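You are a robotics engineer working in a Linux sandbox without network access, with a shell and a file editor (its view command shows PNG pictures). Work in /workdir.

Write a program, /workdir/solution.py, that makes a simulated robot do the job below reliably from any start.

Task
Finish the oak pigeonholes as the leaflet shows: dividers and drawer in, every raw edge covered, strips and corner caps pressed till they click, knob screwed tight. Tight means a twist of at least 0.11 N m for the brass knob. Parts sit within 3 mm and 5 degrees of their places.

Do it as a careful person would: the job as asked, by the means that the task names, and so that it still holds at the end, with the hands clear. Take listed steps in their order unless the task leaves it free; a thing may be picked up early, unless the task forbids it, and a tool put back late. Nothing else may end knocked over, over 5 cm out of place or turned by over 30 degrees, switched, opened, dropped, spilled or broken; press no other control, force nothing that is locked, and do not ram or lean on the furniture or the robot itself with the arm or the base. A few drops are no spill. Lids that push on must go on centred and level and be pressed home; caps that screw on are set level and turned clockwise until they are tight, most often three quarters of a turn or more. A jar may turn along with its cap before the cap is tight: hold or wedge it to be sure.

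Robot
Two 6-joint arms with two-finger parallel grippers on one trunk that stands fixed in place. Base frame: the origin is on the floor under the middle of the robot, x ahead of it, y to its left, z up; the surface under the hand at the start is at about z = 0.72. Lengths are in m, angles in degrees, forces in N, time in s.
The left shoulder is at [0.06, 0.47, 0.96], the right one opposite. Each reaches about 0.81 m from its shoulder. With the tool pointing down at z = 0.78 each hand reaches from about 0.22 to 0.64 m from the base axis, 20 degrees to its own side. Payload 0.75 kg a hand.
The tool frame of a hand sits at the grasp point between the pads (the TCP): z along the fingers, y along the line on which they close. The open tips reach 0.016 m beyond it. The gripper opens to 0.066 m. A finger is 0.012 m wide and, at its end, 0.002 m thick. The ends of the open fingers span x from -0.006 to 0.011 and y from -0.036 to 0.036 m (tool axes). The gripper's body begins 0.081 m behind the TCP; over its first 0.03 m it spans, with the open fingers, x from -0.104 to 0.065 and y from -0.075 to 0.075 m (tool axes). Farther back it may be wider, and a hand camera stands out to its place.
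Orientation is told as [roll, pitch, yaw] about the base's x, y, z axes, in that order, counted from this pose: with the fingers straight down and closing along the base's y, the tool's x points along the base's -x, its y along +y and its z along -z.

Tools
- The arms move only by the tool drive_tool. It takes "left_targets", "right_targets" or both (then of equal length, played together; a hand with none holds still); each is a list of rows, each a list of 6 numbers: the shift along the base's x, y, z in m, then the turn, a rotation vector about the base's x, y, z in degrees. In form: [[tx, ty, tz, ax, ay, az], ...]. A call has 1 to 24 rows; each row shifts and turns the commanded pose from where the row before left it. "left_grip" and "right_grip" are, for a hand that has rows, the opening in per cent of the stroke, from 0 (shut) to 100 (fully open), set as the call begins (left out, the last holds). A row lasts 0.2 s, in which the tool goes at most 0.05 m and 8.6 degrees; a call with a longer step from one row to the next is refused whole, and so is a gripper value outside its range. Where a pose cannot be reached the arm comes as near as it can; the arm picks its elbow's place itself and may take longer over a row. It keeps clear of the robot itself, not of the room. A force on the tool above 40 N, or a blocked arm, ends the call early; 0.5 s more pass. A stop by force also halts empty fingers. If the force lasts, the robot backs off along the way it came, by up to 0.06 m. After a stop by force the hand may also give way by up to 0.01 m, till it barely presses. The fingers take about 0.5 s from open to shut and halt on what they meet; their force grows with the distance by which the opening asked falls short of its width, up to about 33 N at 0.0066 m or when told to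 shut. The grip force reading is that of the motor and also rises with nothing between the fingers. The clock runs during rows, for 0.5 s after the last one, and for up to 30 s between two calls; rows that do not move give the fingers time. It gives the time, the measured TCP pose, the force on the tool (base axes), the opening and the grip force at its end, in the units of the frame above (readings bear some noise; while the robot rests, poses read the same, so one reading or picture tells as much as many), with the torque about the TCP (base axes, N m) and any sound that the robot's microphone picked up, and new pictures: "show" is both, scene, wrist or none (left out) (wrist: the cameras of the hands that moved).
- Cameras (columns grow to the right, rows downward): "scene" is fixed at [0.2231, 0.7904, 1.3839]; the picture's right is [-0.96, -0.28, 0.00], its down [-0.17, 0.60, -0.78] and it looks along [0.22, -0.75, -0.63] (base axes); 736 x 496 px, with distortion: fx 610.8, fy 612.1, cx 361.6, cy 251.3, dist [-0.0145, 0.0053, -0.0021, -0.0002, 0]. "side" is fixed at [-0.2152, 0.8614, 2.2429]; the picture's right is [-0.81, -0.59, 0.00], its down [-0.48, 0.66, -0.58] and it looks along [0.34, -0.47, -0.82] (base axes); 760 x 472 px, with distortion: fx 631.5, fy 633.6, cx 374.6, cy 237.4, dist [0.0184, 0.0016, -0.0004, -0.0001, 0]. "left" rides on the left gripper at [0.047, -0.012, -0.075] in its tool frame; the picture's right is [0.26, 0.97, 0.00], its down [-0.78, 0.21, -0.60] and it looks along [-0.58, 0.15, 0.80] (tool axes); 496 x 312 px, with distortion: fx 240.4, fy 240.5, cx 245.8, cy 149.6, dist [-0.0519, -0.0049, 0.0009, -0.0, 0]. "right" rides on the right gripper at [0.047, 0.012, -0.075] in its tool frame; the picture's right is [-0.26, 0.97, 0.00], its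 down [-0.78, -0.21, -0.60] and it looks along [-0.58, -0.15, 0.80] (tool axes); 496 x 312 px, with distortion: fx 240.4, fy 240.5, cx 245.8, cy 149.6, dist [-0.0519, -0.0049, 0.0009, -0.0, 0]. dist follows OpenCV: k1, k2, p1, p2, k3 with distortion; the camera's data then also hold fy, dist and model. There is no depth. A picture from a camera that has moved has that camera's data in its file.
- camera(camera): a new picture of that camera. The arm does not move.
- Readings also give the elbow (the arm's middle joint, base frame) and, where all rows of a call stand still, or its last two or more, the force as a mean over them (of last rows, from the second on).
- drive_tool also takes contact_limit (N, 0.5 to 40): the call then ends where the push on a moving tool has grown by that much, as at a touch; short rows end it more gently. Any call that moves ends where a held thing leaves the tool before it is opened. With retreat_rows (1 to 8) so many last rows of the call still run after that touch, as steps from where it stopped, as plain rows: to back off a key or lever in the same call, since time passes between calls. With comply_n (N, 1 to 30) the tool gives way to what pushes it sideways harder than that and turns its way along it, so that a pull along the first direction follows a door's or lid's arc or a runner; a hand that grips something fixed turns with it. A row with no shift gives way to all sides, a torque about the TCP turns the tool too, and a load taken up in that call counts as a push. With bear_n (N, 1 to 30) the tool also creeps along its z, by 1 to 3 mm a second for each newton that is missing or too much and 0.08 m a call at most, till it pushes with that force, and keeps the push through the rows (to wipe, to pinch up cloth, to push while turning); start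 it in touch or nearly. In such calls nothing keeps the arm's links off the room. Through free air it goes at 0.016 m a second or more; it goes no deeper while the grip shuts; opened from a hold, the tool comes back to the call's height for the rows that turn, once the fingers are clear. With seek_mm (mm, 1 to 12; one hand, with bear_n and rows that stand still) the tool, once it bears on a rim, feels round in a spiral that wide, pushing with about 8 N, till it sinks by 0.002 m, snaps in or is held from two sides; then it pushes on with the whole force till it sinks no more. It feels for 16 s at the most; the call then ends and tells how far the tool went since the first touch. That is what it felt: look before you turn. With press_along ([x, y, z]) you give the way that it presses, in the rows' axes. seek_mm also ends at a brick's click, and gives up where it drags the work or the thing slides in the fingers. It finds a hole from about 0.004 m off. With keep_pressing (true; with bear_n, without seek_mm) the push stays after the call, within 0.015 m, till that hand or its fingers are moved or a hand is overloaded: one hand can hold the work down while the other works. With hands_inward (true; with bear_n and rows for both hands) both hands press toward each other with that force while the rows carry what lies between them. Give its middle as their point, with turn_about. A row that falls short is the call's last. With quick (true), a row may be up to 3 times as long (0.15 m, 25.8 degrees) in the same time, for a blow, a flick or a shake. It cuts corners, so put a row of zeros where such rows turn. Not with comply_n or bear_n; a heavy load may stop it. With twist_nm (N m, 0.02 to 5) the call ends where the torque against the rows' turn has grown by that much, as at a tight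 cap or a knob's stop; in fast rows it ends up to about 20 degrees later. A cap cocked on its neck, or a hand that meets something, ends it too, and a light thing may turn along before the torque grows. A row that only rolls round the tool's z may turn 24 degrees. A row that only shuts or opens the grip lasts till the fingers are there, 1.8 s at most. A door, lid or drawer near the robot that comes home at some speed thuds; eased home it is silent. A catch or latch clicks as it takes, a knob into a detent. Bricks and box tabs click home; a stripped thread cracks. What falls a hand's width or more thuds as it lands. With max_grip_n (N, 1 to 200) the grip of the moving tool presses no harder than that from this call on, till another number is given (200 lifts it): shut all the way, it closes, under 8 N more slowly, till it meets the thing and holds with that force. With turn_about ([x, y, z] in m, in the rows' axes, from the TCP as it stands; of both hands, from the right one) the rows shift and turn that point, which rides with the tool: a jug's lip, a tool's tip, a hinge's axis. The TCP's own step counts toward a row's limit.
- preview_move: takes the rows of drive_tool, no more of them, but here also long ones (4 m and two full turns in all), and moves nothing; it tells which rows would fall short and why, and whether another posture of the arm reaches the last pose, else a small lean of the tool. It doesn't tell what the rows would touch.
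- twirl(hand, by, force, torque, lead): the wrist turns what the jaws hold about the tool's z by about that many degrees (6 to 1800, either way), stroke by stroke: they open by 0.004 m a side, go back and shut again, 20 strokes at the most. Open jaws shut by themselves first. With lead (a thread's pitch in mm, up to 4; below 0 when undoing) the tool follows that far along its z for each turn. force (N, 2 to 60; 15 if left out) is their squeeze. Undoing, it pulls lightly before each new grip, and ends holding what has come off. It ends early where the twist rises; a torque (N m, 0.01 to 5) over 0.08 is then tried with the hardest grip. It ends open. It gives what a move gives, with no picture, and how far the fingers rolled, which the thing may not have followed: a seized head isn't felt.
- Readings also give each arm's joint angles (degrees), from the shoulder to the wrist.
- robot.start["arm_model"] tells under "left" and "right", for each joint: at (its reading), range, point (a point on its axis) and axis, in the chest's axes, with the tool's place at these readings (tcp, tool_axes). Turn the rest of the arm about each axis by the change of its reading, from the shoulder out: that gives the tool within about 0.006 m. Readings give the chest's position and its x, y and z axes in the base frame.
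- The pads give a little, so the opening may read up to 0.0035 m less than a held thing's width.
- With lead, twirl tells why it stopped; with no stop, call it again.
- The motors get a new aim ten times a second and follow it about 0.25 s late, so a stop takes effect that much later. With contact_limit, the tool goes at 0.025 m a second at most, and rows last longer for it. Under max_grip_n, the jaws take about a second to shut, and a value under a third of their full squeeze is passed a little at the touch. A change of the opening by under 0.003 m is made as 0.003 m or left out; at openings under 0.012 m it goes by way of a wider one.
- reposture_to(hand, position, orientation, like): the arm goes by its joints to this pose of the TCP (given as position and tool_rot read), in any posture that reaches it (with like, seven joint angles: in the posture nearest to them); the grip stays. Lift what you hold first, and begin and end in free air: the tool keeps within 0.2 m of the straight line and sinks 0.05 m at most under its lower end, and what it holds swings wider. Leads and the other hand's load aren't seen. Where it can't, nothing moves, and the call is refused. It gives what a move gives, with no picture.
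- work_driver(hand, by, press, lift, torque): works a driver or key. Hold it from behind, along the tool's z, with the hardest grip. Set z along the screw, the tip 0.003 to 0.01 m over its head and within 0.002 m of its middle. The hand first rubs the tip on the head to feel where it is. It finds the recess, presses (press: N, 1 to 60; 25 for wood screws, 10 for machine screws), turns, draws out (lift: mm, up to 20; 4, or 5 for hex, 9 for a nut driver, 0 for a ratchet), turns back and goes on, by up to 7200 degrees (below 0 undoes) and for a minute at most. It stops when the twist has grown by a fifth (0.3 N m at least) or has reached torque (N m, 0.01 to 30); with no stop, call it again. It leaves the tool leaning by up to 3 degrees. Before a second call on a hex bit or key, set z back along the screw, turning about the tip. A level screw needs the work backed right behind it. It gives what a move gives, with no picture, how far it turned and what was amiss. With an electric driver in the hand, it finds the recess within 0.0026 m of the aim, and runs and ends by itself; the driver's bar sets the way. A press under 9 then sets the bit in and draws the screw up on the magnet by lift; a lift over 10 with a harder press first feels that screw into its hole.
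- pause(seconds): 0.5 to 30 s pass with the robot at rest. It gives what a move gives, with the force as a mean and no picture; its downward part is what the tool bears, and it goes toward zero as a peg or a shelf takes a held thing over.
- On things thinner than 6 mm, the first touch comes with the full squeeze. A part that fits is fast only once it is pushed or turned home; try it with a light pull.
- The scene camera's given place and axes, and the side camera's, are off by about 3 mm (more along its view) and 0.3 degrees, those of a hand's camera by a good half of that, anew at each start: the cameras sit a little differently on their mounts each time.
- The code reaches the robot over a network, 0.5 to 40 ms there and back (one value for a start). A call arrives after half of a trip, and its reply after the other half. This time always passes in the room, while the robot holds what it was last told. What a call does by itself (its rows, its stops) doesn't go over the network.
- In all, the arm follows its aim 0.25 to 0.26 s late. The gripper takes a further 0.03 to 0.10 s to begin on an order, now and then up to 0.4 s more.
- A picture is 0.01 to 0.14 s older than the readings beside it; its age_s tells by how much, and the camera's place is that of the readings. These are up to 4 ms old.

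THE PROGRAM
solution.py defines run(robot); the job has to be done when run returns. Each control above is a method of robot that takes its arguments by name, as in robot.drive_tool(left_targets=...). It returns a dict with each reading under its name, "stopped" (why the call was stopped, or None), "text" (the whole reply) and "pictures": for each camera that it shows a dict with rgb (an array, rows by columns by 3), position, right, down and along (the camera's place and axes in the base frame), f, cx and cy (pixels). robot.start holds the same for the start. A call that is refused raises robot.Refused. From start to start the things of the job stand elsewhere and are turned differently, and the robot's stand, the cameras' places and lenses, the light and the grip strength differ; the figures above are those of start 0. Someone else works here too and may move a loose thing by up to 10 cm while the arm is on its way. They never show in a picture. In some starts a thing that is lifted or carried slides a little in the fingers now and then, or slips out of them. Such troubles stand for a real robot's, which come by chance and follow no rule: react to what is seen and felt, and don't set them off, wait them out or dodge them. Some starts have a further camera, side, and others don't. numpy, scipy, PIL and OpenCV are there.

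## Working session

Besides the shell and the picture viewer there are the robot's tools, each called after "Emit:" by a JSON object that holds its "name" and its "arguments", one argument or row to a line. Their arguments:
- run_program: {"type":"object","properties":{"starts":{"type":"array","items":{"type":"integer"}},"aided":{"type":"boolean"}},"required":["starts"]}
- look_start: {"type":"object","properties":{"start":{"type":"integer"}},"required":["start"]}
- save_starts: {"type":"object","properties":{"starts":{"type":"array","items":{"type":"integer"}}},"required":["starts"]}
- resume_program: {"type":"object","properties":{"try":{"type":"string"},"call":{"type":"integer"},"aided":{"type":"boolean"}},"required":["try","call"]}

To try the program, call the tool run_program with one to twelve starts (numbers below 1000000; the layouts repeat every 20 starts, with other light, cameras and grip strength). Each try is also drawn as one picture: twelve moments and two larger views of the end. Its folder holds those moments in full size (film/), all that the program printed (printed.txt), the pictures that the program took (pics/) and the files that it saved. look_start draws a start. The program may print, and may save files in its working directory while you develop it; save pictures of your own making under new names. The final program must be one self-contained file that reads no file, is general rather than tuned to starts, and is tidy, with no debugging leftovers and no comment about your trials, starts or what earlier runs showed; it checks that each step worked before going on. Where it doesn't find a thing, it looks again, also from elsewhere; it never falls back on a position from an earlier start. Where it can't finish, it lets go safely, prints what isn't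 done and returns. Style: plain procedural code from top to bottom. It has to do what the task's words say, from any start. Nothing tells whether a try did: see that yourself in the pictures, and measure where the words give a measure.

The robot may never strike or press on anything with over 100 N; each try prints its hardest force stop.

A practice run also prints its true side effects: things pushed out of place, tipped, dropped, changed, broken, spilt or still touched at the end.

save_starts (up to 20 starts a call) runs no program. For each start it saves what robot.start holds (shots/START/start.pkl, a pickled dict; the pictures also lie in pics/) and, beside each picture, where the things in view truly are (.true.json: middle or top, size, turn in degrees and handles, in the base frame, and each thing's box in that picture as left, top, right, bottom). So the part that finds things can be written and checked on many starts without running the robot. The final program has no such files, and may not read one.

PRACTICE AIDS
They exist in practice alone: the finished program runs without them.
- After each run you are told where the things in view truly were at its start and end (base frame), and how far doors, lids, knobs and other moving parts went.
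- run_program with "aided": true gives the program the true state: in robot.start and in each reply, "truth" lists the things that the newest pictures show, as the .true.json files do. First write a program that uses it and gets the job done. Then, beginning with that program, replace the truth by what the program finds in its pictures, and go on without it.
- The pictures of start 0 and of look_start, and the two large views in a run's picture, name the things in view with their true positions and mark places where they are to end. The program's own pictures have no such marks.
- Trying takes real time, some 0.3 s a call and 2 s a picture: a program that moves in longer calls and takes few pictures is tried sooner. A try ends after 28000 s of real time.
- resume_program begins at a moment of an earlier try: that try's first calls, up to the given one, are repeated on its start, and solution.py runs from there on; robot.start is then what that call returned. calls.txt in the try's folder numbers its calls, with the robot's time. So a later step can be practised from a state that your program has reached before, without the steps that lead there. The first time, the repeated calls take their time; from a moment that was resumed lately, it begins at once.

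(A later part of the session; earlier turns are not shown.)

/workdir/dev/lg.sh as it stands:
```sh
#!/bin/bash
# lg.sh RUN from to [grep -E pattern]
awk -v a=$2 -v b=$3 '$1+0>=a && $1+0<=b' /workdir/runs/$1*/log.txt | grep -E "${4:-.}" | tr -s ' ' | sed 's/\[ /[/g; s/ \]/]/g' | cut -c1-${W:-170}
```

```bash
cd /workdir; for s in 66 67 68 69 70 71 72 73 74 75 76 77; do echo "=== $s"; W=150 dev/lg.sh 040_start$s 0 9999 'PLAN|LAY|fallen|CHECK (OK|failed|dropped)|grip |NATURAL|\*\*\*.*(stopped|force|thud)'; grep -h "Trying anew" runs/040_start$s/printed.txt; done | cut -c1-150
```

```text
=== 66
18 grip knob 23.0 of 24 [1.16 0.46 -0.53 -0.08 -0.04 0.49]
21 *** drive_tool ['heard: thud']
21 == CHECK dropped knob clock 35.4 real 56 cpu 8
40 fallen knob [-160.33 166.66 13.66] [32.29 72.09 -10.55] 0.66 5
40 PLAN knob ('left', 9, 0, 55, 0, 270) 3.94 ('left', 9, 0, 55, 0, 270) True
48 grip knob 23.5 of 24 [-1.33 1.11 -1.6 0.27 0.19 -0.22]
62 == CHECK OK knob clock 149.1 real 302 cpu 39
70 grip far strip 14.7 of 16 [0.86 0.61 -0.23 0.16 -0.19 0.02]
72 *** drive_tool ['stopped in row 5 (right hand): the held thing left the tool; the commanded pose is now the measured one']
72 NATURAL SLIP
72 == CHECK dropped far strip clock 167.6 real 332 cpu 41
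97 fallen far strip [-18.88 -264.23 11.56] [180. -0.28 48.07] 0.63 8
97 PLAN DRAG far strip right (array([-35., 0., 0.]), array([13., -266., -34., -2., -8., -30.]))
130 fallen far strip [-35.48 -261.56 12.06] [179.66 -0.01 38.92] 0.68 8
130 PLAN far strip ('right', 0, 0, 115, -2.6) 7.3 ('left', 6.4, 0, 10, 0, 180) False
138 grip far strip 15.0 of 16.0 [0.09 0.44 -0.02 -0.02 -0.11 0.29]
141 == CHECK failed far strip clock 413.1 real 894 cpu 144
145 *** drive_tool ['heard: thud']
155 grip right wall strip 15.0 of 16.0 [-0.39 0.34 -0.63 0.1 0.28 -0.]
158 == CHECK dropped right wall strip clock 440.1 real 930 cpu 146
181 fallen right wall strip [-53.4 -375.56 7.47] [0.35 -0.04 -92.94] 0.61 8
181 PLAN right wall strip ('right', 90, 0, -36, -2.6) 4.61 ('left', 6.4, 180, 0, 0, 180) True
189 grip right wall strip 7.0 of 8.0 [2.33 -0.32 -0.18 0.24 -0.42 -0.67]
228 == CHECK OK right wall strip clock 619.1 real 1281 cpu 193
Trying anew, as the hands can't meet to turn the far strip over.
=== 67
17 grip left wall strip 14.7 of 16.0 [-0.48 -0.04 -0.07 0.02 -0. 0.04]
20 == CHECK dropped left wall strip clock 34.1 real 55 cpu 8
45 fallen left wall strip [-52.67 -256.23 7.56] [-179.63 0.04 92.85] 0.65 8
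45 PLAN DRAG left wall strip right (array([-35., -0., -0.]), array([47., -257., -33., -2., -8., -30.]))
78 fallen left wall strip [-62.43 -256.23 7.46] [0.73 -0. -93.] 0.67 8
78 PLAN DRAG left wall strip right (array([-35., -0., 0.]), array([57., -257., -33., -2., -8., -30.]))
111 fallen left wall strip [-70.97 -256.96 7.59] [-179.54 0. 92.23] 0.66 8
111 PLAN left wall strip ('right', 90, -15, 74, 3.8) 4.46 ('left', 6.4, 180, 0, 0, 180) True
119 grip left wall strip 12.9 of 14.0 [-0.23 -0.76 -0.47 -0.05 0.08 -0.08]
155 == CHECK OK left wall strip clock 446.0 real 1021 cpu 157
164 grip near strip 14.7 of 16 [-0.71 0.26 -1.21 -0.14 0.01 0.17]
167 *** drive_tool ['heard: thud']
167 == CHECK dropped near strip clock 464.4 real 1046 cpu 159
190 fallen near strip [-4.31 -204.81 15.4] [0. -0.02 -4.33] 0.44 8
190 PLAN near strip ('right', 6.4, 0, 0, 0, 0) 0.13 ('right', 6.4, 0, 0, 0, 0) True
198 grip near strip 14.7 of 16 [-0.62 -0.5 -0.86 -0.21 0.24 0.02]
220 == CHECK OK near strip clock 605.7 real 1308 cpu 201
229 grip far left cap 14.5 of 16 [-0.62 0.36 0.26 0.31 -0.1 0.28]
232 == CHECK dropped far left cap clock 625.0 real 1331 cpu 203
253 fallen far left cap [-106.95 310.86 18.02] [109.39 4.64 -2.01] 0.62 5
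253 PLAN far left cap ('left', 7.7, 180, 20, 0, 180) 0.72 ('left', 7.7, 180, 20, 0, 180) True
279 fallen far left cap [-82.47 350.52 7.21] [-0.85 86.5 172.09] 0.63 5
279 PLAN far left cap ('left', 7.7, 0, 25, 0, 0) 1.02 ('left', 7.7, 0, 25, 0, 0) True
289 PLAN far left cap ('left', 7.7, 0, 50, 0, 0) 3.71 ('left', 7.7, 0, 50, 0, 0) True
297 grip far left cap 14.5 of 16 [-0.15 0.07 -0.28 0.46 -0.04 -0.08]
313 == CHECK OK far left cap clock 857.9 real 1661 cpu 263
Trying anew, as the left hand doesn't get to the far left cap.
=== 68
18 grip left upright strip 14.8 of 16 [-1.13 -0.39 -1.19 -0.28 0.12 0.09]
21 *** drive_tool ['heard: thud']
21 == CHECK dropped left upright strip clock 34.5 real 53 cpu 7
44 fallen left upright strip [-54.96 -305.68 12.06] [-2.01 0. 38.86] 0.77 8
44 PLAN DRAG left upright strip right (array([35., -1., -0.]), array([49., -296., -34., -2., -8., -30.]))
75 fallen left upright strip [-22.96 -302.53 11.99] [-179.99 -0.02 -39.57] 0.75 8
75 PLAN left upright strip ('right', 180, 0, -74, -2.6) 5.48 ('left', 6.4, 180, 10, -7, 0) True
82 grip left upright strip 14.8 of 16.0 [1.09 0.75 0.23 0.13 -0.54 0.02]
85 == CHECK failed left upright strip clock 262.9 real 643 cpu 115
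89 *** drive_tool ['heard: thud']
98 grip near left cap 14.4 of 16 [0.73 -0.35 0.27 -0.31 0.26 -0.06]
101 *** drive_tool ['heard: thud']
101 == CHECK dropped near left cap clock 285.7 real 679 cpu 116
122 fallen near left cap [-74.26 260.71 7.98] [3.82 85.96 42.22] 0.65 5
122 PLAN near left cap ('left', 0, 0, 0, 5.5) 2.26 None None
130 grip near left cap 14.4 of 16.0 [0.6 -0.19 -0.54 0.06 0.16 -0.08]
131 == CHECK failed near left cap clock 388.9 real 868 cpu 148
145 grip right wall strip 14.8 of 16 [0.72 0.11 0.13 0.17 -0.12 0.]
148 *** drive_tool ['heard: thud']
148 == CHECK dropped right wall strip clock 412.2 real 907 cpu 150
171 fallen right wall strip [-60.58 -445.95 -10.35] [-3.78 -0.1 -91.58] 0.36 8
171 PLAN right wall strip ('right', 90, 0, 36, 2) 1.42 ('left', 6.4, 180, 0, 0, 180) True
179 grip right wall strip 12.9 of 14.0 [0.35 0.51 0.63 -0.24 -0.21 -0.02]
217 == CHECK OK right wall strip clock 589.0 real 1212 cpu 194
Trying anew, as the hands can't meet to turn the left upright strip over.
=== 69
18 grip knob 22.9 of 24 [1.18 -0.4 0.5 -0.13 -0.05 0.28]
21 == CHECK dropped knob clock 36.6 real 60 cpu 8
38 fallen knob [-101.92 174.99 1.95] [-150.21 0.74 -170.11] 0.73 5
38 PLAN knob ('left', 105, -15, 0, 2) 1.02 ('right', 9, 0, 0, 0, 45) True
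43 == CHECK failed knob clock 124.3 real 311 cpu 55
57 grip near strip 14.8 of 16 [0.26 -0.41 -0.2 0.11 -0.26 -0.14]
60 *** drive_tool ['heard: thud']
60 == CHECK dropped near strip clock 160.5 real 352 cpu 58
83 fallen near strip [-5.35 -222.37 10.79] [-179.94 0.05 -51.94] 0.64 8
83 PLAN near strip ('right', 240, 0, 115, -4) 8.87 ('left', 6.4, 0, 10, 0, 180) True
91 grip near strip 0.0 of 10.29 [2.66 2.25 5.43 0.81 -0.71 -0.43]
116 fallen near strip [-6.17 -221.71 11.62] [-180. -0.45 -47.68] 0.6 8
116 PLAN near strip ('right', 225, 0, 115, -2.6) 8.52 ('left', 6.4, 0, 20, 0, 180) True
124 grip near strip 0.0 of 13.11 [0.13 1.42 5.6 0.49 -0.36 -0.11]
149 fallen near strip [-4.74 -222.9 11.01] [0.04 -0.1 53.34] 0.65 8
149 PLAN near strip ('right', 300, 0, -115, -4) 8.85 ('left', 6.4, 180, 10, 0, 0) True
158 grip near strip 0.0 of 10.29 [2.33 1.97 6.04 0.44 -0.85 0.53]
183 fallen near strip [-5.66 -223.41 11.49] [0.34 0.08 57.23] 0.63 8
183 PLAN near strip ('right', 300, 0, -115, -2.6) 8.53 ('left', 6.4, 180, 10, 0, 0) True
190 grip near strip 0.0 of 10.93 [0.26 -0.48 2.53 -0.09 0.07 0.35]
215 fallen near strip [-2.13 -221.35 11.02] [180. -0.01 -46.63] 0.62 8
215 PLAN near strip ('right', 225, 0, -115, -2.6) 8.56 ('left', 6.4, 180, 15, 0, 0) True
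222 grip near strip 7.5 of 12.21 [1.77 -2.59 3.17 -0.09 -0.2 -0.04]
223 == CHECK failed near strip clock 731.4 real 1441 cpu 301
237 grip right upright strip 14.8 of 16.0 [0.11 -0.15 -0.59 -0.03 0.05 -0.32]
240 *** drive_tool ['heard: thud']
240 == CHECK dropped right upright strip clock 756.7 real 1470 cpu 304
263 fallen right upright strip [-55.07 -342.87 11.44] [179.53 -0.16 43.62] 0.59 8
263 PLAN right upright strip ('right', 135, 15, -74, -4) 8.14 ('left', 6.4, 0, 0, 7, 0) True
271 grip right upright strip 7.0 of 11.31 [-0.48 4.96 2.66 0.24 -0.47 0.98]
272 LAY DOWN right upright strip [-20. -475. -6.49 0. 66.88 167.11]
303 fallen right upright strip [-20.58 -473.65 -9.82] [-1.99 -0.17 -90.91] 0.29 8
303 PLAN right upright strip ('right', 90, 0, 36, 5.5) 0.72 ('left', 6.4, 180, 0, 0, 180) True
311 grip right upright strip 12.8 of 14.0 [0.14 -0.7 -1.06 -0.08 -0.19 0.04]
349 == CHECK OK right upright strip clock 1053.1 real 1874 cpu 382
Trying anew, as the near strip sits askew in the fingers.
Trying anew, as the right upright strip sits askew in the fingers.
=== 70
18 grip far strip 14.8 of 16 [0.41 -0.45 -0.32 0.09 -0.08 -0.26]
21 == CHECK dropped far strip clock 34.8 real 52 cpu 8
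44 fallen far strip [-6.54 -231.69 12.41] [-0.18 -0. 35.96] 0.65 8
44 PLAN far strip ('right', 330, 0, 115, -4) 8.76 ('left', 6.4, 0, 15, 0, 180) False
54 grip far strip 0.0 of 9.18 [1.19 1.41 3.46 0.63 -0.08 -0.34]
79 fallen far strip [-3.42 -237.77 8.15] [-179.82 -0.06 -88.91] 0.62 8
79 PLAN far strip ('right', 270, 0, -36, -2.6) 2.39 ('left', 6.4, 0, 5, 0, 180) False
87 grip far strip 6.8 of 8.0 [0.66 0.29 -0.35 0.07 -0.03 0.15]
122 == CHECK OK far strip clock 325.8 real 717 cpu 108
131 grip left divider strip 10.9 of 12.0 [0.05 0.28 -0.1 -0.13 0. 0.22]
134 == CHECK dropped left divider strip clock 345.2 real 747 cpu 109
151 fallen left divider strip [111.39 -297.83 -0.27] [-175.85 -0.38 179.04] 0.59 5
151 PLAN left divider strip ('right', 0, 0, 20, -4) 4.56 ('left', 6.4, 180, 0, 0, 180) True
160 grip left divider strip 2.9 of 4.0 [2.18 0.88 -0.47 0.47 -0.13 -0.17]
197 == CHECK OK left divider strip clock 490.3 real 1081 cpu 142
205 grip near right cap 14.6 of 16 [-1.21 0.44 -1.15 0.18 0.45 0.65]
208 == CHECK dropped near right cap clock 509.4 real 1115 cpu 145
229 fallen near right cap [-132.73 360.09 7.43] [10.68 86.18 -139.41] 0.66 5
229 PLAN near right cap ('left', 180, 0, 0, 5.5) 0.01 None None
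238 grip near right cap 14.6 of 16.0 [1.7 -0.67 1.08 0.08 -0.29 -0.07]
239 == CHECK failed near right cap clock 618.0 real 1283 cpu 178
=== 71
17 grip middle divider strip 10.8 of 12 [0.39 -0.06 -0.41 0.09 -0.49 -0.13]
20 *** drive_tool ['heard: thud']
20 == CHECK dropped middle divider strip clock 33.4 real 54 cpu 7
37 fallen middle divider strip [313.3 -183.72 -2.65] [-97.71 -1.05 14.35] 0.38 1
37 == CHECK failed middle divider strip clock 79.2 real 168 cpu 30
52 grip right divider strip 10.8 of 12 [0.34 0.18 0.02 0.28 -0.22 0.16]
55 *** drive_tool ['heard: thud']
55 == CHECK dropped right divider strip clock 127.3 real 230 cpu 32
72 fallen right divider strip [113.31 -253.25 5.72] [-179. 0.03 91.12] 0.69 5
72 PLAN DRAG right divider strip right (array([35., 1., 0.]), array([-139., -254., -29., -2., -8., -30.]))
98 fallen right divider strip [115.31 -255.22 5.87] [-173.85 -0.27 92.69] 0.71 5
98 PLAN DRAG right divider strip right (array([35., 4., 0.]), array([-141., -254., -29., -2., -8., -30.]))
124 fallen right divider strip [172.57 -297.73 6.23] [114.1 0.21 86.21] 0.72 5
124 PLAN right divider strip ('right', 270, 0, -20, 0) 2.72 ('left', 6.4, 180, 15, -3, 0) True
145 fallen middle divider strip [313.44 -189.5 -3.72] [78.38 0.43 -15.71] 0.17 2
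163 fallen middle divider strip [316.89 -191.38 -2.69] [76.74 -1.42 -10.27] None 0
181 fallen middle divider strip [96.27 -319.72 15.83] [25. -0.63 179.15] 0.33 5
181 PLAN right divider strip ('right', 270, 0, -20, 0) 2.72 ('left', 6.4, 180, 15, -3, 0) True
191 grip right divider strip 13.0 of 14.0 [-0.8 -0.49 -2.62 -0.35 0.22 0.16]
229 == CHECK OK right divider strip clock 648.4 real 1243 cpu 180
237 grip far right cap 14.3 of 16 [1.35 -0.71 -0.1 0.05 0.03 -0.06]
240 == CHECK dropped far right cap clock 666.1 real 1267 cpu 182
261 fallen far right cap [-111.41 363.47 -0.14] [176.86 -0.24 -176.5] 0.56 5
261 PLAN far right cap ('left', 270, 0, 0, 2) 1.42 ('right', 7.7, 0, 15, 0, 0) True
271 grip far right cap 14.3 of 16.0 [0.65 -0.49 -0.36 -0.08 -0.02 -0.2]
304 == CHECK OK far right cap clock 827.7 real 1516 cpu 216
=== 72
18 grip left wall strip 15.0 of 16.0 [-0.86 0.32 -0.22 -0.05 0.16 0.37]
21 == CHECK dropped left wall strip clock 36.3 real 57 cpu 9
44 fallen left wall strip [-53.67 -307.98 5.08] [0.23 0.17 141.49] 0.69 8
44 PLAN left wall strip ('right', 180, 0, 36, -4) 5.02 ('left', 6.4, 180, 0, 0, 180) True
51 grip left wall strip 2.9 of 4.0 [-0.17 -0.37 0.11 0.04 0.08 0.05]
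108 == CHECK OK left wall strip clock 244.5 real 581 cpu 66
116 grip far strip 14.7 of 16 [0.68 0.3 0.12 0.07 0.03 -0.44]
119 *** drive_tool ['heard: thud']
119 == CHECK dropped far strip clock 262.5 real 609 cpu 68
144 fallen far strip [-8.78 -267.81 -0.02] [-0.37 0.01 177.26] 0.6 8
144 PLAN far strip ('right', 180, 0, 36, -4) 2.67 ('left', 6.4, 0, 10, 0, 180) False
152 grip far strip 2.9 of 4.0 [0.01 0.52 -0.17 0.05 -0.08 0.06]
186 == CHECK OK far strip clock 441.9 real 990 cpu 118
193 grip far right cap 14.4 of 16 [0.58 -0.47 -0.14 0.19 -0.13 -0.22]
196 *** drive_tool ['heard: thud']
196 == CHECK dropped far right cap clock 462.1 real 1034 cpu 124
217 fallen far right cap [-108.43 380.09 17.9] [-2.78 -1.87 -0.05] 0.66 5
217 PLAN far right cap ('left', 7.7, 270, 40, 0, 0) 7.66 ('left', 7.7, 270, 40, 0, 0) False
225 grip far right cap 14.4 of 16 [0.62 -0.32 -0.23 -0.34 -0.11 -0.15]
240 == CHECK OK far right cap clock 587.8 real 1233 cpu 156
=== 73
18 grip knob 23.0 of 24 [-0.3 0.42 -0.53 0.22 -0.2 -0.21]
21 *** drive_tool ['heard: thud']
21 == CHECK dropped knob clock 35.5 real 57 cpu 8
38 fallen knob [-69.23 171.27 14.23] [-16.36 68.35 25.77] 0.77 5
38 PLAN DRAG knob left (array([-34., 10., 0.]), array([75., 176., -43., 11., -41., 29.]))
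64 fallen knob [-65.6 176.4 14.08] [-84.44 63.58 -44.81] 0.72 5
64 PLAN DRAG knob left (array([-3., 35., 0.]), array([71., 182., -43., 22., -38., 57.]))
83 *** drive_tool ['stopped in row 7 (left hand): the force on the tool passed its limit at 42 N (the readings are from after the stop); the commanded
 T = search_fallen(cell, part, centre) if small else search_standing(cell, part, centre, last[:3, 0])
 File "solution.py", line 1523, in search_fallen
83 == CHECK failed knob clock 251.8 real 502 cpu 82
97 grip right wall strip 14.8 of 16.0 [-0.59 0.05 -1.12 -0.07 0.06 -0.14]
100 == CHECK dropped right wall strip clock 277.2 real 539 cpu 84
123 fallen right wall strip [-52.94 -370.38 7.69] [179.95 0.03 90.35] 0.53 8
123 PLAN DRAG right wall strip right (array([-35., 0., 0.]), array([47., -374., -33., 0., -8., 0.]))
154 fallen right wall strip [-62.06 -370.86 7.67] [179.98 0.06 90.62] 0.51 8
154 PLAN DRAG right wall strip right (array([-35., 0., 0.]), array([56., -375., -33., 0., -8., 0.]))
185 fallen right wall strip [-74.34 -370.77 7.75] [0.03 -0.11 -91.84] 0.5 8
185 PLAN DRAG right wall strip right (array([-35., -0., 0.]), array([68., -375., -33., 0., -8., 0.]))
216 fallen right wall strip [-82.7 -369.62 7.79] [-179.47 -0.01 91.09] 0.45 8
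216 PLAN right wall strip ('right', 90, 0, 74, -2.6) 3.12 ('left', 6.4, 180, 0, 0, 180) True
224 grip right wall strip 6.8 of 8.0 [0.44 0.63 -0.15 -0.21 -0.08 0.54]
259 == CHECK OK right wall strip clock 779.3 real 1442 cpu 261
269 grip near strip 14.8 of 16 [-1.88 -0.07 -1.83 -0.13 0.27 -0.32]
272 *** drive_tool ['heard: thud']
272 == CHECK dropped near strip clock 800.1 real 1472 cpu 263
295 fallen near strip [-7.51 -195.63 7.55] [-1.32 -0.01 95.04] 0.54 8
295 PLAN near strip ('right', 270, 0, 36, -2.6) 2.42 ('left', 6.4, 0, 10, 0, 180) True
303 grip near strip 7.2 of 8.0 [-0.29 6.12 3.12 0.82 -0.65 0.18]
347 == CHECK OK near strip clock 989.6 real 1774 cpu 313
=== 74
17 grip right upright strip 14.8 of 16 [-0.18 -0.56 -0.13 -0.11 -0.11 -0.06]
20 *** drive_tool ['heard: thud']
20 == CHECK dropped right upright strip clock 33.5 real 56 cpu 8
43 fallen right upright strip [-55.7 -330.26 8.33] [-0.1 0.08 -86.37] 0.5 8
43 PLAN DRAG right upright strip right (array([35., -0., -0.]), array([50., -332., -33., -2., -8., -30.]))
50 *** drive_tool ['stopped in row 9 (right hand): the force on the tool passed its limit at 40 N (the readings are from after the stop); the commande
50 == CHECK failed right upright strip clock 145.0 real 341 cpu 54
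56 == CHECK failed left upright strip clock 153.1 real 365 cpu 58
70 grip far left cap 14.4 of 16 [-0.4 0.87 -0.64 0.34 0.06 0.24]
73 *** drive_tool ['heard: thud']
73 == CHECK dropped far left cap clock 179.5 real 400 cpu 60
94 fallen far left cap [-129.04 335. 7.59] [-16.8 87.93 -56.89] 0.63 5
94 PLAN far left cap ('left', 0, 0, 0, 5.5) 0.29 None None
103 grip far left cap 14.6 of 16.0 [-1.32 0.98 -0.78 0.22 0.39 0.09]
104 == CHECK failed far left cap clock 290.9 real 602 cpu 94
=== 75
18 grip left divider strip 10.7 of 12.0 [-0.56 -0.18 0.11 0.26 -0.23 -0.25]
21 == CHECK dropped left divider strip clock 36.7 real 52 cpu 8
38 fallen left divider strip [108.36 -296.64 -0.2] [176.51 -0.19 177.92] 0.59 5
38 PLAN DRAG left divider strip right (array([-35., 2., 0.]), array([-94., -296., -31., 0., -8., 0.]))
64 fallen left divider strip [101.34 -296.7 -0.2] [176.96 0.01 176.94] 0.63 5
64 PLAN DRAG left divider strip right (array([-35., 2., 0.]), array([-86., -293., -31., -2., -8., -30.]))
90 fallen left divider strip [94.18 -297.37 -0.17] [177.09 0.05 178.49] 0.62 5
90 PLAN DRAG left divider strip right (array([-55., 3., 0.]), array([-80., -297., -31., 0., -8., 0.]))
116 fallen left divider strip [77.4 -301.3 -0.03] [1.59 0.2 -179.6] 0.62 5
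116 PLAN left divider strip ('right', 180, 0, -20, 3.8) 0.76 ('left', 6.4, 180, 0, 0, 180) True
126 grip left divider strip 10.7 of 12.0 [0.9 -1.03 -0.65 0.12 -0.1 -0.01]
167 == CHECK OK left divider strip clock 459.5 real 945 cpu 132
174 grip near left cap 14.4 of 16 [0.78 -0.01 -0.19 0.23 0.22 -0.16]
177 *** drive_tool ['heard: thud']
177 == CHECK dropped near left cap clock 474.9 real 969 cpu 133
196 fallen near left cap [-140.12 240.3 -0.33] [-159.8 2. -178.14] 0.58 5
196 PLAN near left cap ('left', 90, 0, 0, 2) 0.74 ('right', 7.7, 180, 0, 0, 270) False
205 grip near left cap 14.4 of 16.0 [0.03 0.37 0.21 -0.09 -0.21 0.15]
236 == CHECK OK near left cap clock 628.7 real 1229 cpu 171
243 grip near strip 14.8 of 16 [-0.17 -0.1 -0.77 0.07 0.14 -0.26]
246 == CHECK dropped near strip clock 645.6 real 1255 cpu 173
269 fallen near strip [-5.08 -227.18 10.81] [-178.87 0.07 -60.12] 0.76 8
269 PLAN near strip ('right', 240, 0, -115, -4) 8.85 ('left', 6.4, 0, 10, 0, 180) True
276 grip near strip 0.0 of 10.29 [0.65 0.84 1.56 0. 0.03 0.1]
301 fallen near strip [-5.09 -238.78 8.63] [179.93 -0.16 -85.4] 0.51 8
301 == CHECK failed near strip clock 826.8 real 1543 cpu 260
=== 76
19 grip middle divider strip 10.9 of 12.0 [-0.14 0.02 -1.14 -0.01 -0.27 -0.28]
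22 *** drive_tool ['heard: thud']
22 == CHECK dropped middle divider strip clock 35.5 real 54 cpu 6
39 fallen middle divider strip [105.94 -327.52 5.92] [-0.03 0.02 -88.96] 0.51 5
39 PLAN DRAG middle divider strip right (array([35., -0., -0.]), array([-129., -337., -29., 4., -7., 60.]))
65 fallen middle divider strip [98.65 -331.81 5.88] [-0.52 -0.25 -90.26] 0.65 5
65 PLAN DRAG middle divider strip right (array([-35., 0., 0.]), array([-85., -336., -29., 0., -8., 0.]))
91 fallen middle divider strip [92.36 -332.67 5.74] [178.6 0.17 90.22] 0.65 5
91 PLAN DRAG middle divider strip right (array([-55., 1., 0.]), array([-78., -336., -29., 0., -8., 0.]))
117 fallen middle divider strip [79.61 -333.1 5.6] [-2.69 -0.18 -91.07] 0.64 5
117 PLAN middle divider strip ('right', 90, -15, -20, 2) 1.38 ('left', 6.4, 0, 0, 3, 0) True
125 grip middle divider strip 12.9 of 14.0 [-0.39 -0.01 -0.24 0.09 -0.03 -0.05]
168 == CHECK OK middle divider strip clock 466.6 real 959 cpu 132
176 grip far strip 14.7 of 16 [-0.23 0.42 -0.02 -0.09 -0.09 -0.51]
179 == CHECK dropped far strip clock 484.3 real 987 cpu 133
202 fallen far strip [-3.54 -227.98 13.7] [178.07 -0.55 -38.73] 0.6 8
202 PLAN far strip ('right', 180, 0, 115, -4) 7.3 ('left', 6.4, 180, 5, 0, 0) False
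209 grip far strip 6.7 of 16.0 [0.52 0.13 -0.34 0.03 -0.33 0.18]
210 == CHECK failed far strip clock 599.3 real 1228 cpu 183
223 grip knob 22.9 of 24 [-0.57 0.01 -0.71 -0.04 0.25 0.26]
226 == CHECK dropped knob clock 623.6 real 1262 cpu 185
245 fallen knob [-135.9 242.02 0.09] [-150.36 2.53 179.32] 0.67 5
245 PLAN knob ('left', 15, 0, 0, 3.8) 0.55 ('right', 9, 90, 0, 0, 315) True
252 grip knob 23.2 of 24.0 [0.82 -0.48 -0.21 -0.09 -0.23 -0.31]
282 == CHECK OK knob clock 770.4 real 1493 cpu 222
Trying anew, as the far strip sits askew in the fingers.
=== 77
19 grip left wall strip 14.8 of 16.0 [-0.98 0.98 -0.85 -0.3 0.2 -0.16]
22 *** drive_tool ['heard: thud']
22 == CHECK dropped left wall strip clock 36.8 real 59 cpu 8
47 fallen left wall strip [-58.45 -262.19 -0.38] [-0.22 -0.03 179.35] 0.69 8
47 PLAN left wall strip ('right', 180, 0, 36, -4) 4.92 ('left', 6.4, 180, 0, 0, 180) True
54 grip left wall strip 2.8 of 4.0 [-0.42 0.24 -0.76 0.12 0.18 0.1]
93 == CHECK OK left wall strip clock 222.0 real 483 cpu 59
102 grip near right cap 14.3 of 16 [-0.15 0.38 -0.19 0.14 0.06 0.24]
105 *** drive_tool ['heard: thud']
105 == CHECK dropped near right cap clock 243.4 real 520 cpu 62
126 fallen near right cap [-109.81 328.74 -8.7] [56.14 26.63 28.95] None 5
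146 fallen near right cap [-63.02 373.31 7.71] [-3.5 86.31 88.81] 0.62 5
146 PLAN DRAG near right cap left (array([2., 35., 0.]), array([65., 382., -34., 22., -38., 57.]))
174 fallen near right cap [-62.5 379.78 11.21] [-86.82 60.12 6.75] 0.66 5
174 PLAN DRAG near right cap left (array([-2., 35., 0.]), array([64., 388., -36., 22., -38., 57.]))
202 fallen near right cap [-62.56 373.37 7.6] [18.55 86.48 110.42] 0.64 5
202 PLAN DRAG near right cap left (array([-33., -11., 0.]), array([60., 373., -33., 4., -7., 60.]))
232 fallen near right cap [-76.38 369.57 7.55] [-24.79 89.19 60.97] 0.63 5
232 PLAN DRAG near right cap left (array([15., 32., 0.]), array([76., 374., -34., 13., -23., 59.]))
262 fallen near right cap [-75.03 368.82 7.57] [-19.31 88.13 66.96] 0.64 5
262 PLAN DRAG near right cap left (array([12., 33., 0.]), array([75., 373., -34., 13., -23., 59.]))
292 fallen near right cap [-73.76 368.47 7.51] [-11.17 88.21 75.03] 0.63 5
292 PLAN near right cap ('left', 180, 15, 0, 2) 3.84 None None
302 grip near right cap 14.6 of 16.0 [-0.76 0.09 0.1 0.13 0.32 0.11]
303 == CHECK failed near right cap clock 962.1 real 1622 cpu 280
316 grip right divider strip 10.9 of 12 [0.33 0.27 -0.53 -0.14 0.13 0.15]
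319 == CHECK dropped right divider strip clock 986.9 real 1657 cpu 282
336 fallen right divider strip [107.07 -253.67 6.23] [178.72 0.02 88.22] 0.67 5
336 PLAN DRAG right divider strip right (array([35., -1., 0.]), array([-132., -255., -29., -2., -8., -30.]))
362 fallen right divider strip [100.61 -269.33 11.22] [-152.57 -9. 107.62] 0.61 5
362 PLAN right divider strip ('right', 90, 0, 20, 3.8) 0.99 ('left', 6.4, 0, 10, -3, 180) True
372 grip right divider strip 12.9 of 14.0 [-1.1 -1.91 -0.83 -0.03 0.24 -0.19]
412 == CHECK OK right divider strip clock 1207.8 real 1966 cpu 329
```

```bash
cd /workdir; cat src/b_shapes.py; cat tmp/h1.py tmp/h3.py
```

```text
# ---------------------------------------------------------------- the drawing of the kit

TABLE_TOP = 720.0
RIM = 90.0
STRIP_HEAD = 8.0
SIDES = [(s, t) for s in (-1, 1) for t in (-1, 1)]


def carcass_shape():
    groove, slot, cuts = [RAW_SIDE, RAW_SIDE, WHITE], [SLOT] * 3, []
    for s, t in SIDES:
        cuts.append(((s * 94, t * 47.5 - 8.5, 6), (s * 97, t * 47.5 + 8.5, RIM), groove))
        cuts.append(((t * 32 - 6.5, s * 134.45, 6), (t * 32 + 6.5, s * 137.45, RIM), groove))
    for s in (-1, 1):
        cuts.append(((s * 102 - 2.5, -122.5, RIM - 9), (s * 102 + 2.5, 122.5, RIM), slot))
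        cuts.append(((-82, s * 142.45 - 2.5, RIM - 9), (82, s * 142.45 + 2.5, RIM), slot))
    hollow = ((-94, -134.45, 6), (94, 134.45, RIM), [OAK, OAK, WHITE])
    walls = [((s * x, s * y, 0), (s * 110, s * 150.45, RIM)) for s in (-1, 1) for x, y in ((94, -150), (-110, 134.45))]
    return make_shape([block((-110, -150.45, 0), (110, 150.45, RIM), [OAK, OAK, RAW], cuts + [hollow] + cuts[:8]),
                       block((25, -25, 6), (75, 25, 6.1), [LABEL] * 3)],
                      [drum((s * 102, t * 142.45, RIM), 3.4, 0, [HOLE] * 2) for s, t in SIDES], walls)


def divider_shape(length, thickness, slot, grooved):
    y = thickness / 2
    cuts = [((t * 32 - 6.5, s * y, -84), (t * 32 + 6.5, s * (y - 3), 0), [RAW_SIDE] * 3) for s, t in SIDES if grooved]
    cuts.append(((-slot / 2, -2.5, -9), (slot / 2, 2.5, 0), [SLOT] * 3))
    return make_shape([block((-length / 2, -y, -84), (length / 2, y, 0), [RAW_SIDE, OAK, RAW], cuts)])


def strip_shape(length, width):
    paints = [STRIP_SIDE, STRIP_SIDE, STRIP]
    return make_shape([block((-length / 2, -width / 2, -STRIP_HEAD), (length / 2, width / 2, 0), paints, radius=1.0),
                       block((12 - length / 2, -2, -14), (length / 2 - 12, 2, -STRIP_HEAD), paints)])


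def cap_shape():
    return make_shape([block((-8, -8, -10), (8, 8, 0), [BRASS_SIDE, BRASS_SIDE, BRASS], radius=1.7)],
                      [drum((0, 0, -10), 3, 8, [BRASS_SIDE] * 2)])


def drawer_shape():
    hollow = ((-34.5, -23, -88), (34.5, 27, -16), [INSIDE] * 3)
    return make_shape([block((-38.5, -27, -12), (38.5, 27, 0), [OAK, OAK, FRONT], radius=0.5),
                       block((-38.4, -26.9, -92), (38.4, 26.9, -12), [GREY] * 3, [hollow])],
                      [drum((0, 0, 0), 3.2, 0, [HOLE] * 2)])


def knob_shape():
    return make_shape([], [drum((0, 0, 0), 12, 10.5, [BRASS_SIDE, BRASS], 1.0),
                           drum((0, 0, -10.5), 5, 9, [BRASS_SIDE] * 2), drum((0, 0, -19.5), 8, 2, [BRASS_SIDE] * 2),
                           drum((0, 0, -21.5), 2.7, 9, [GREY] * 2)])


def board_shape(parts):
    blocks = [block((-175, -430, -18), (175, 430, 0), [BOARD_SIDE, BOARD_SIDE, BOARD]),
              block((-180, -3000, -40), (3000, 3000, -18), [TABLE] * 3)]
    for s, t in SIDES:
        corner = (s * 122.8, t * 163.2, 0)
        blocks.append(block(corner, (s * 81.4, t * 151.9, 12), [RAW_SIDE, RAW_SIDE, BRACKET]))
        blocks.append(block(corner, (s * 111.5, t * 121.8, 12), [RAW_SIDE, RAW_SIDE, BRACKET]))
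    for part in parts:
        if part["kind"] == "strip":
            middle, half = part["nest"][:3, 3] * (1, 1, 0), part["foot"][0] / 2
            slot = (middle + (-half - 1, -2.6, 0.5), middle + (half + 1, 2.6, 8), [REST] * 3)
            blocks.append(block(middle - (half + 5, 5.1, 0), middle + (half + 5, 5.1, 8), [REST, REST, BOARD], [slot]))
    holes = [drum(part["nest"][:3, 3] * (1, 1, 0), 3.4, 0, [HOLE] * 2) for part in parts
             if part["kind"] in ("cap", "knob")]
    return make_shape(blocks, holes)


def kit_parts():
    """The parts in the leaflet's order.

    A part's origin is the middle of its top and its length lies along x.  Its
    foot (length, width, depth under the top) is what goes into the carcass,
    its nest is where it is packed and its home is where it belongs.
    """
    parts = {}

    def add(name, kind, size, foot, shape, nest, home):
        parts[name] = {"name": name, "kind": kind, "size": size, "foot": foot, "shape": shape, "nest": nest,
                       "home": home, **HANDLING[kind]}

    upright, short = divider_shape(192.8, 16, 164, True), divider_shape(83.7, 12, 55, False)
    for name, y, home in (("left upright", 390, 47.5), ("right upright", 340, -47.5)):
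        add(name, "divider", (192.8, 16), (192.8, 16, 84), upright, pose(50, y, 72), pose(0, home, RIM))
    for name, nest, home in (("middle divider", (105, 290), (-32, 0)), ("right divider", (105, 240), (32, -94.95)),
                             ("left divider", (-5, 290), (32, 94.95))):
        add(name, "divider", (83.7, 12), (83.7, 12, 84), short, pose(*nest, 72), pose(*home, RIM, 90))
    for corner, nest, s, t in (("far right", 390, 1, -1), ("far left", 306, 1, 1), ("near left", 264, -1, 1),
                               ("near right", 348, -1, -1)):
        add(corner + " cap", "cap", (16, 16), (0, 6, 18), cap_shape(), pose(-115, nest, 10), pose(s * 102, t * 142.45, RIM + 10))
    top = RIM + STRIP_HEAD
    for i, (wall, s) in enumerate({"far": 1, "near": -1}.items()):
        add(wall + " strip", "strip", (268, 16), (244, 4, 14), strip_shape(268, 16), pose(-5, -244 + 39 * i, 16),
            pose(s * 102, 0, top, 90))
    for wall, nest, y in (("right wall", -400, -142.45), ("left wall", -283, 142.45), ("left upright", -322, 47.5),
                          ("right upright", -361, -47.5)):
        add(wall + " strip", "strip", (187, 16), (163, 4, 14), strip_shape(187, 16), pose(-55, nest, 16), pose(0, y, top))
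    for i, divider in enumerate(["right divider", "left divider", "middle divider"]):
        add(divider + " strip", "strip", (78, 12), (54, 4, 14), strip_shape(78, 12), pose(110, -283 - 39 * i, 16),
            parts[divider]["home"] @ pose(z=STRIP_HEAD))
    add("drawer", "drawer", (77, 54), (76.8, 53.8, 92), drawer_shape(), pose(-10, 225, 92), pose(-66, 0, top, -90))
    add("knob", "knob", (24, 24), (0, 5.5, 30.5), knob_shape(), pose(-115, 215, 21.5), pose(-66, 0, top + 21.5))
    return parts


def kit_bodies(parts):
    """The shapes of the kit as it is packed, with their poses."""
    bodies = {"board": (board_shape(parts.values()), pose()), "carcass": (carcass_shape(), pose())}
    bodies.update({name: (part["shape"], part["nest"]) for name, part in parts.items()})
    return bodies


# How each kind of part is handled.
#   depths, alongs, yaws: how far below its top, where along its length and which ways round it may be gripped
#   turns: which ways round it may sit
#   travel, loose: how deep its foot goes in, and how far of that it is simply lowered
#   entered: from what depths on it counts as having found its hole, and as being in it
#   dip, roll: how it is tilted as it enters (mm from end to end, degrees)
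#   short: how far from the end and from the side of the hole its leading corner comes down
#   entry: that corner's way in; each stage is x, y (None: still short), z, the shares of dip and roll, and the push
MIDDLING = np.linspace(-0.24, 0.24, 9)
PANEL_ENTRY = [(None, None, -2.5, 1, 1, (0, 0, 0)), (1.2, None, -2.5, 1, 1, (0.4, 0, 0)),
               (1.2, None, -3, 0, 1, (0.4, 0, -0.5)), (0.8, 0.8, -3.5, 0, 1, (0, 0.6, -0.5)),
               (0, 0.2, -5, 0, 0, (0, 0, -1.3))]
STRIP_ENTRY = [(None, None, -2, 1, 1, (0, 0, -2)), (None, 1, -3.8, 1, 1, (0, 1, -3)),
               (None, 0.5, -5.6, 1, 0, (0, 0.6, -3)), (None, -1.2, -5.6, 1, 0, (0, -0.8, -3)),
               (2, 0.3, -5.6, 0.8, 0, (1.4, 0, -3)), (1.5, 0, -5.4, 0, 0, (1.2, 0, -3))]
CAP_ENTRY = [(None, None, -1.5, 1, 1, (0, 0, -1)), (None, 0.8, -2.5, 0, 1, (0, 0.6, -1.5)),
             (0, 0.2, -5, 0, 0, (0, 0, -1.3))]
KNOB_ENTRY = [(None, None, -1.2, 1, 1, (0, 0, -1)), (None, 0.8, -2.2, 0, 1, (0, 0.6, -1.5)),
              (0, 0.2, -2.5, 0, 0, (0, 0, -1.3))]
HANDLING = {
    "divider": {"depths": (36, 29, 22), "alongs": MIDDLING, "yaws": (0, 180), "turns": (0, 180), "travel": 84,
                "loose": 84, "entered": (3.5, 6.6), "dip": 7, "roll": 20, "short": (2.5, 3), "entry": PANEL_ENTRY},
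    "cap": {"depths": (7.7,), "alongs": (0,), "yaws": (0, 90, 180, 270), "turns": (0, 90, 180, 270), "travel": 8,
            "loose": 7, "entered": (2, 4.2), "dip": 0, "roll": 20, "short": (0, 1.4), "entry": CAP_ENTRY},
    "strip": {"depths": (6.4,), "alongs": (0, 0.04, -0.04, 0.08, -0.08), "yaws": (0, 180), "turns": (0, 180), "travel": 6,
              "loose": 5.4, "dip": 9, "roll": 20, "short": (7, 2.2), "entry": STRIP_ENTRY},
    "drawer": {"depths": (28,), "alongs": (0,), "yaws": (0, 180), "turns": (0,), "travel": 92,
               "loose": 62, "entered": (3.5, 6.6), "dip": 7, "roll": 6, "short": (3, 3), "entry": PANEL_ENTRY},
    "knob": {"depths": (9,), "alongs": (0,), "yaws": range(0, 360, 45), "turns": range(0, 360, 45), "travel": 9,
             "loose": 3, "entered": (-0.3, 0.3), "dip": 0, "roll": 18, "short": (0, 1), "entry": KNOB_ENTRY},
}
CLICKING, SMALL = ("cap", "strip"), ("cap", "strip", "knob")
import sys; sys.path.insert(0,'/workdir/dev')
from lib0 import *
import lib0
st=pickle.load(open('shots/3/start.pkl','rb'))
def world(upto):
    parts=kit_parts()
    cell={'parts':parts,'bodies':kit_bodies(parts),'arms':{h:new_arm(st,h) for h in('left','right')},'fitted':[],'loose':{'drawer'}}
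    for h,a in cell['arms'].items(): a['base']=inv(KIT0); a['joints']=joints_for(a,PARKED[h],np.array([40.,20,80,0,70,40]))[0]
    for n,p in parts.items():
        if n==upto: break
        place_body(cell,n,p['home']); cell['fitted'].append(n)
    return cell
def lying(part,x,y,yaw,pitch,roll,floor=0):
    T=pose(x,y,0,yaw,pitch,roll); return raised(T,floor-apply(T,part['shape']['points'])[:,2].min())
def trial(name,x,y,yaw,pitch,roll,floor=0):
    cell=world(name); part=cell['parts'][name]; T=lying(part,x,y,yaw,pitch,roll,floor); place_body(cell,name,T); cell['loose'].add(name)
    t=time.time(); plan=plan_carry(cell,part); o=f'{name:21s}{(x,y,yaw,pitch,roll)} '
    if plan: print(o,'direct',plan['dev'],plan['final'],round(time.time()-t,1)); return
    g,k=next(plan_hand_over(cell,part),(None,None))
    if not g: print(o,'NO PAIR',[p['dev'] for p in lifting_plans(cell,part)][:12],round(time.time()-t,1)); return
    a=cell['arms'][g['hand']]; a['held']=name; a['grasp']=g['grasp']; P=travel_pose(cell,a,T@inv(g['grasp'])); a['joints']=joints_for(a,P,np.array([40.,20,80,0,70,40]))[0]
    t1=time.time(); N=[]; lib0.NOTE=lambda *a: N.append(a); H=meeting_pose(cell,part,g,k)
    if H is not None:
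        js=[joints_for(cell['arms'][p['hand']],H@inv(p['grasp']),np.array([40.,20,80,0,70,40]))[0].round().astype(int).tolist() for p in(g,k)]
    print(o,g['dev'],round(g['opening']-g['width']),k['dev'],k['final'],'NO MEET' if H is None else (round(N[0][1],1),H[:3,3].astype(int).tolist(),js),round(t1-t,1),round(time.time()-t1,1))
if __name__=='__main__':
    for name,x,y,floor in(('far strip',-5,-264,0),('left wall strip',-55,-264,0),('middle divider strip',110,-340,0)):
        for roll in(45,90,-90,180): trial(name,x,y,0,0,roll,floor)
    for name in('far right cap','far left cap'):
        for yaw,pitch in((0,90),(70,90),(160,90),(250,90),(20,180),(30,58),(200,58)): trial(name,-80,370,yaw,pitch,0)
    for yaw,pitch in((0,90),(70,90),(20,180)): trial('knob',-80,270,yaw,pitch,0)
import sys; sys.path.insert(0,'/workdir/dev'); sys.path.insert(0,'/workdir/tmp')
from lib0 import *
import lib0
from h1 import world,lying
from multiprocessing import Pool
lib0.NOTE=lambda *a:0
def show(c,part,depth=0):
    T=c['bodies'][part['name']][1]; t=time.time(); l,p=plan_legs(c,part)
    if p: return f"{'direct' if l is p else 'hand-over'} {l['dev']} {l['cost']:.1f} {p['dev'] if l is not p else ''} {time.time()-t:.0f}s"
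    d=(not l or l['cost']>7) and plan_drag(c,part)
    if d: return f"DRAG {d['dev'][0]} {time.time()-t:.0f}s"
    if not l: return f'NONE {time.time()-t:.0f}s'
    arm=c['arms'][l['hand']]; arm['grasp']=l['grasp']; arm['width']=l['width']
    P=plan_lay_down(c,arm,part,T); o=f"lift {l['dev']} {l['cost']:.1f} lay {None if P is None else to_step(P)[:2].round()} {time.time()-t:.0f}s"
    if P is None or depth: return o+' STUCK'
    place_body(c,part['name'],P); return o+' -> '+show(c,part,1)
def one(a):
    name,*how=a; c=world(name); c['checked']=set(); part=c['parts'][name]; place_body(c,name,lying(part,*how)); c['loose'].add(name)
    if not keeps_off(without(c['bodies'],name),raised(c['bodies'][name][1],1),part['shape']['points'],0.1): return None
    return f"{name[:10]} {np.round(how).astype(int)} "+show(c,part)
if __name__=='__main__':
    r=np.random.default_rng(int(sys.argv[1])); A=[]
    for i in range(int(sys.argv[2])):
        if i%3<2:
            name=['far right cap','near right cap','far left cap','near left cap'][r.integers(4)]; pitch=r.choice([90,90,58,180])
            A.append((name,r.normal(-115,25),r.uniform(230,410),r.uniform(0,360),pitch,0))
        else: A.append(('knob',r.normal(-115,25),r.normal(210,25),r.uniform(0,360),r.choice([180,72]),0))
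    with Pool(2) as P:
        for l in P.imap(one,A):
            if l: print(l,flush=True)
```

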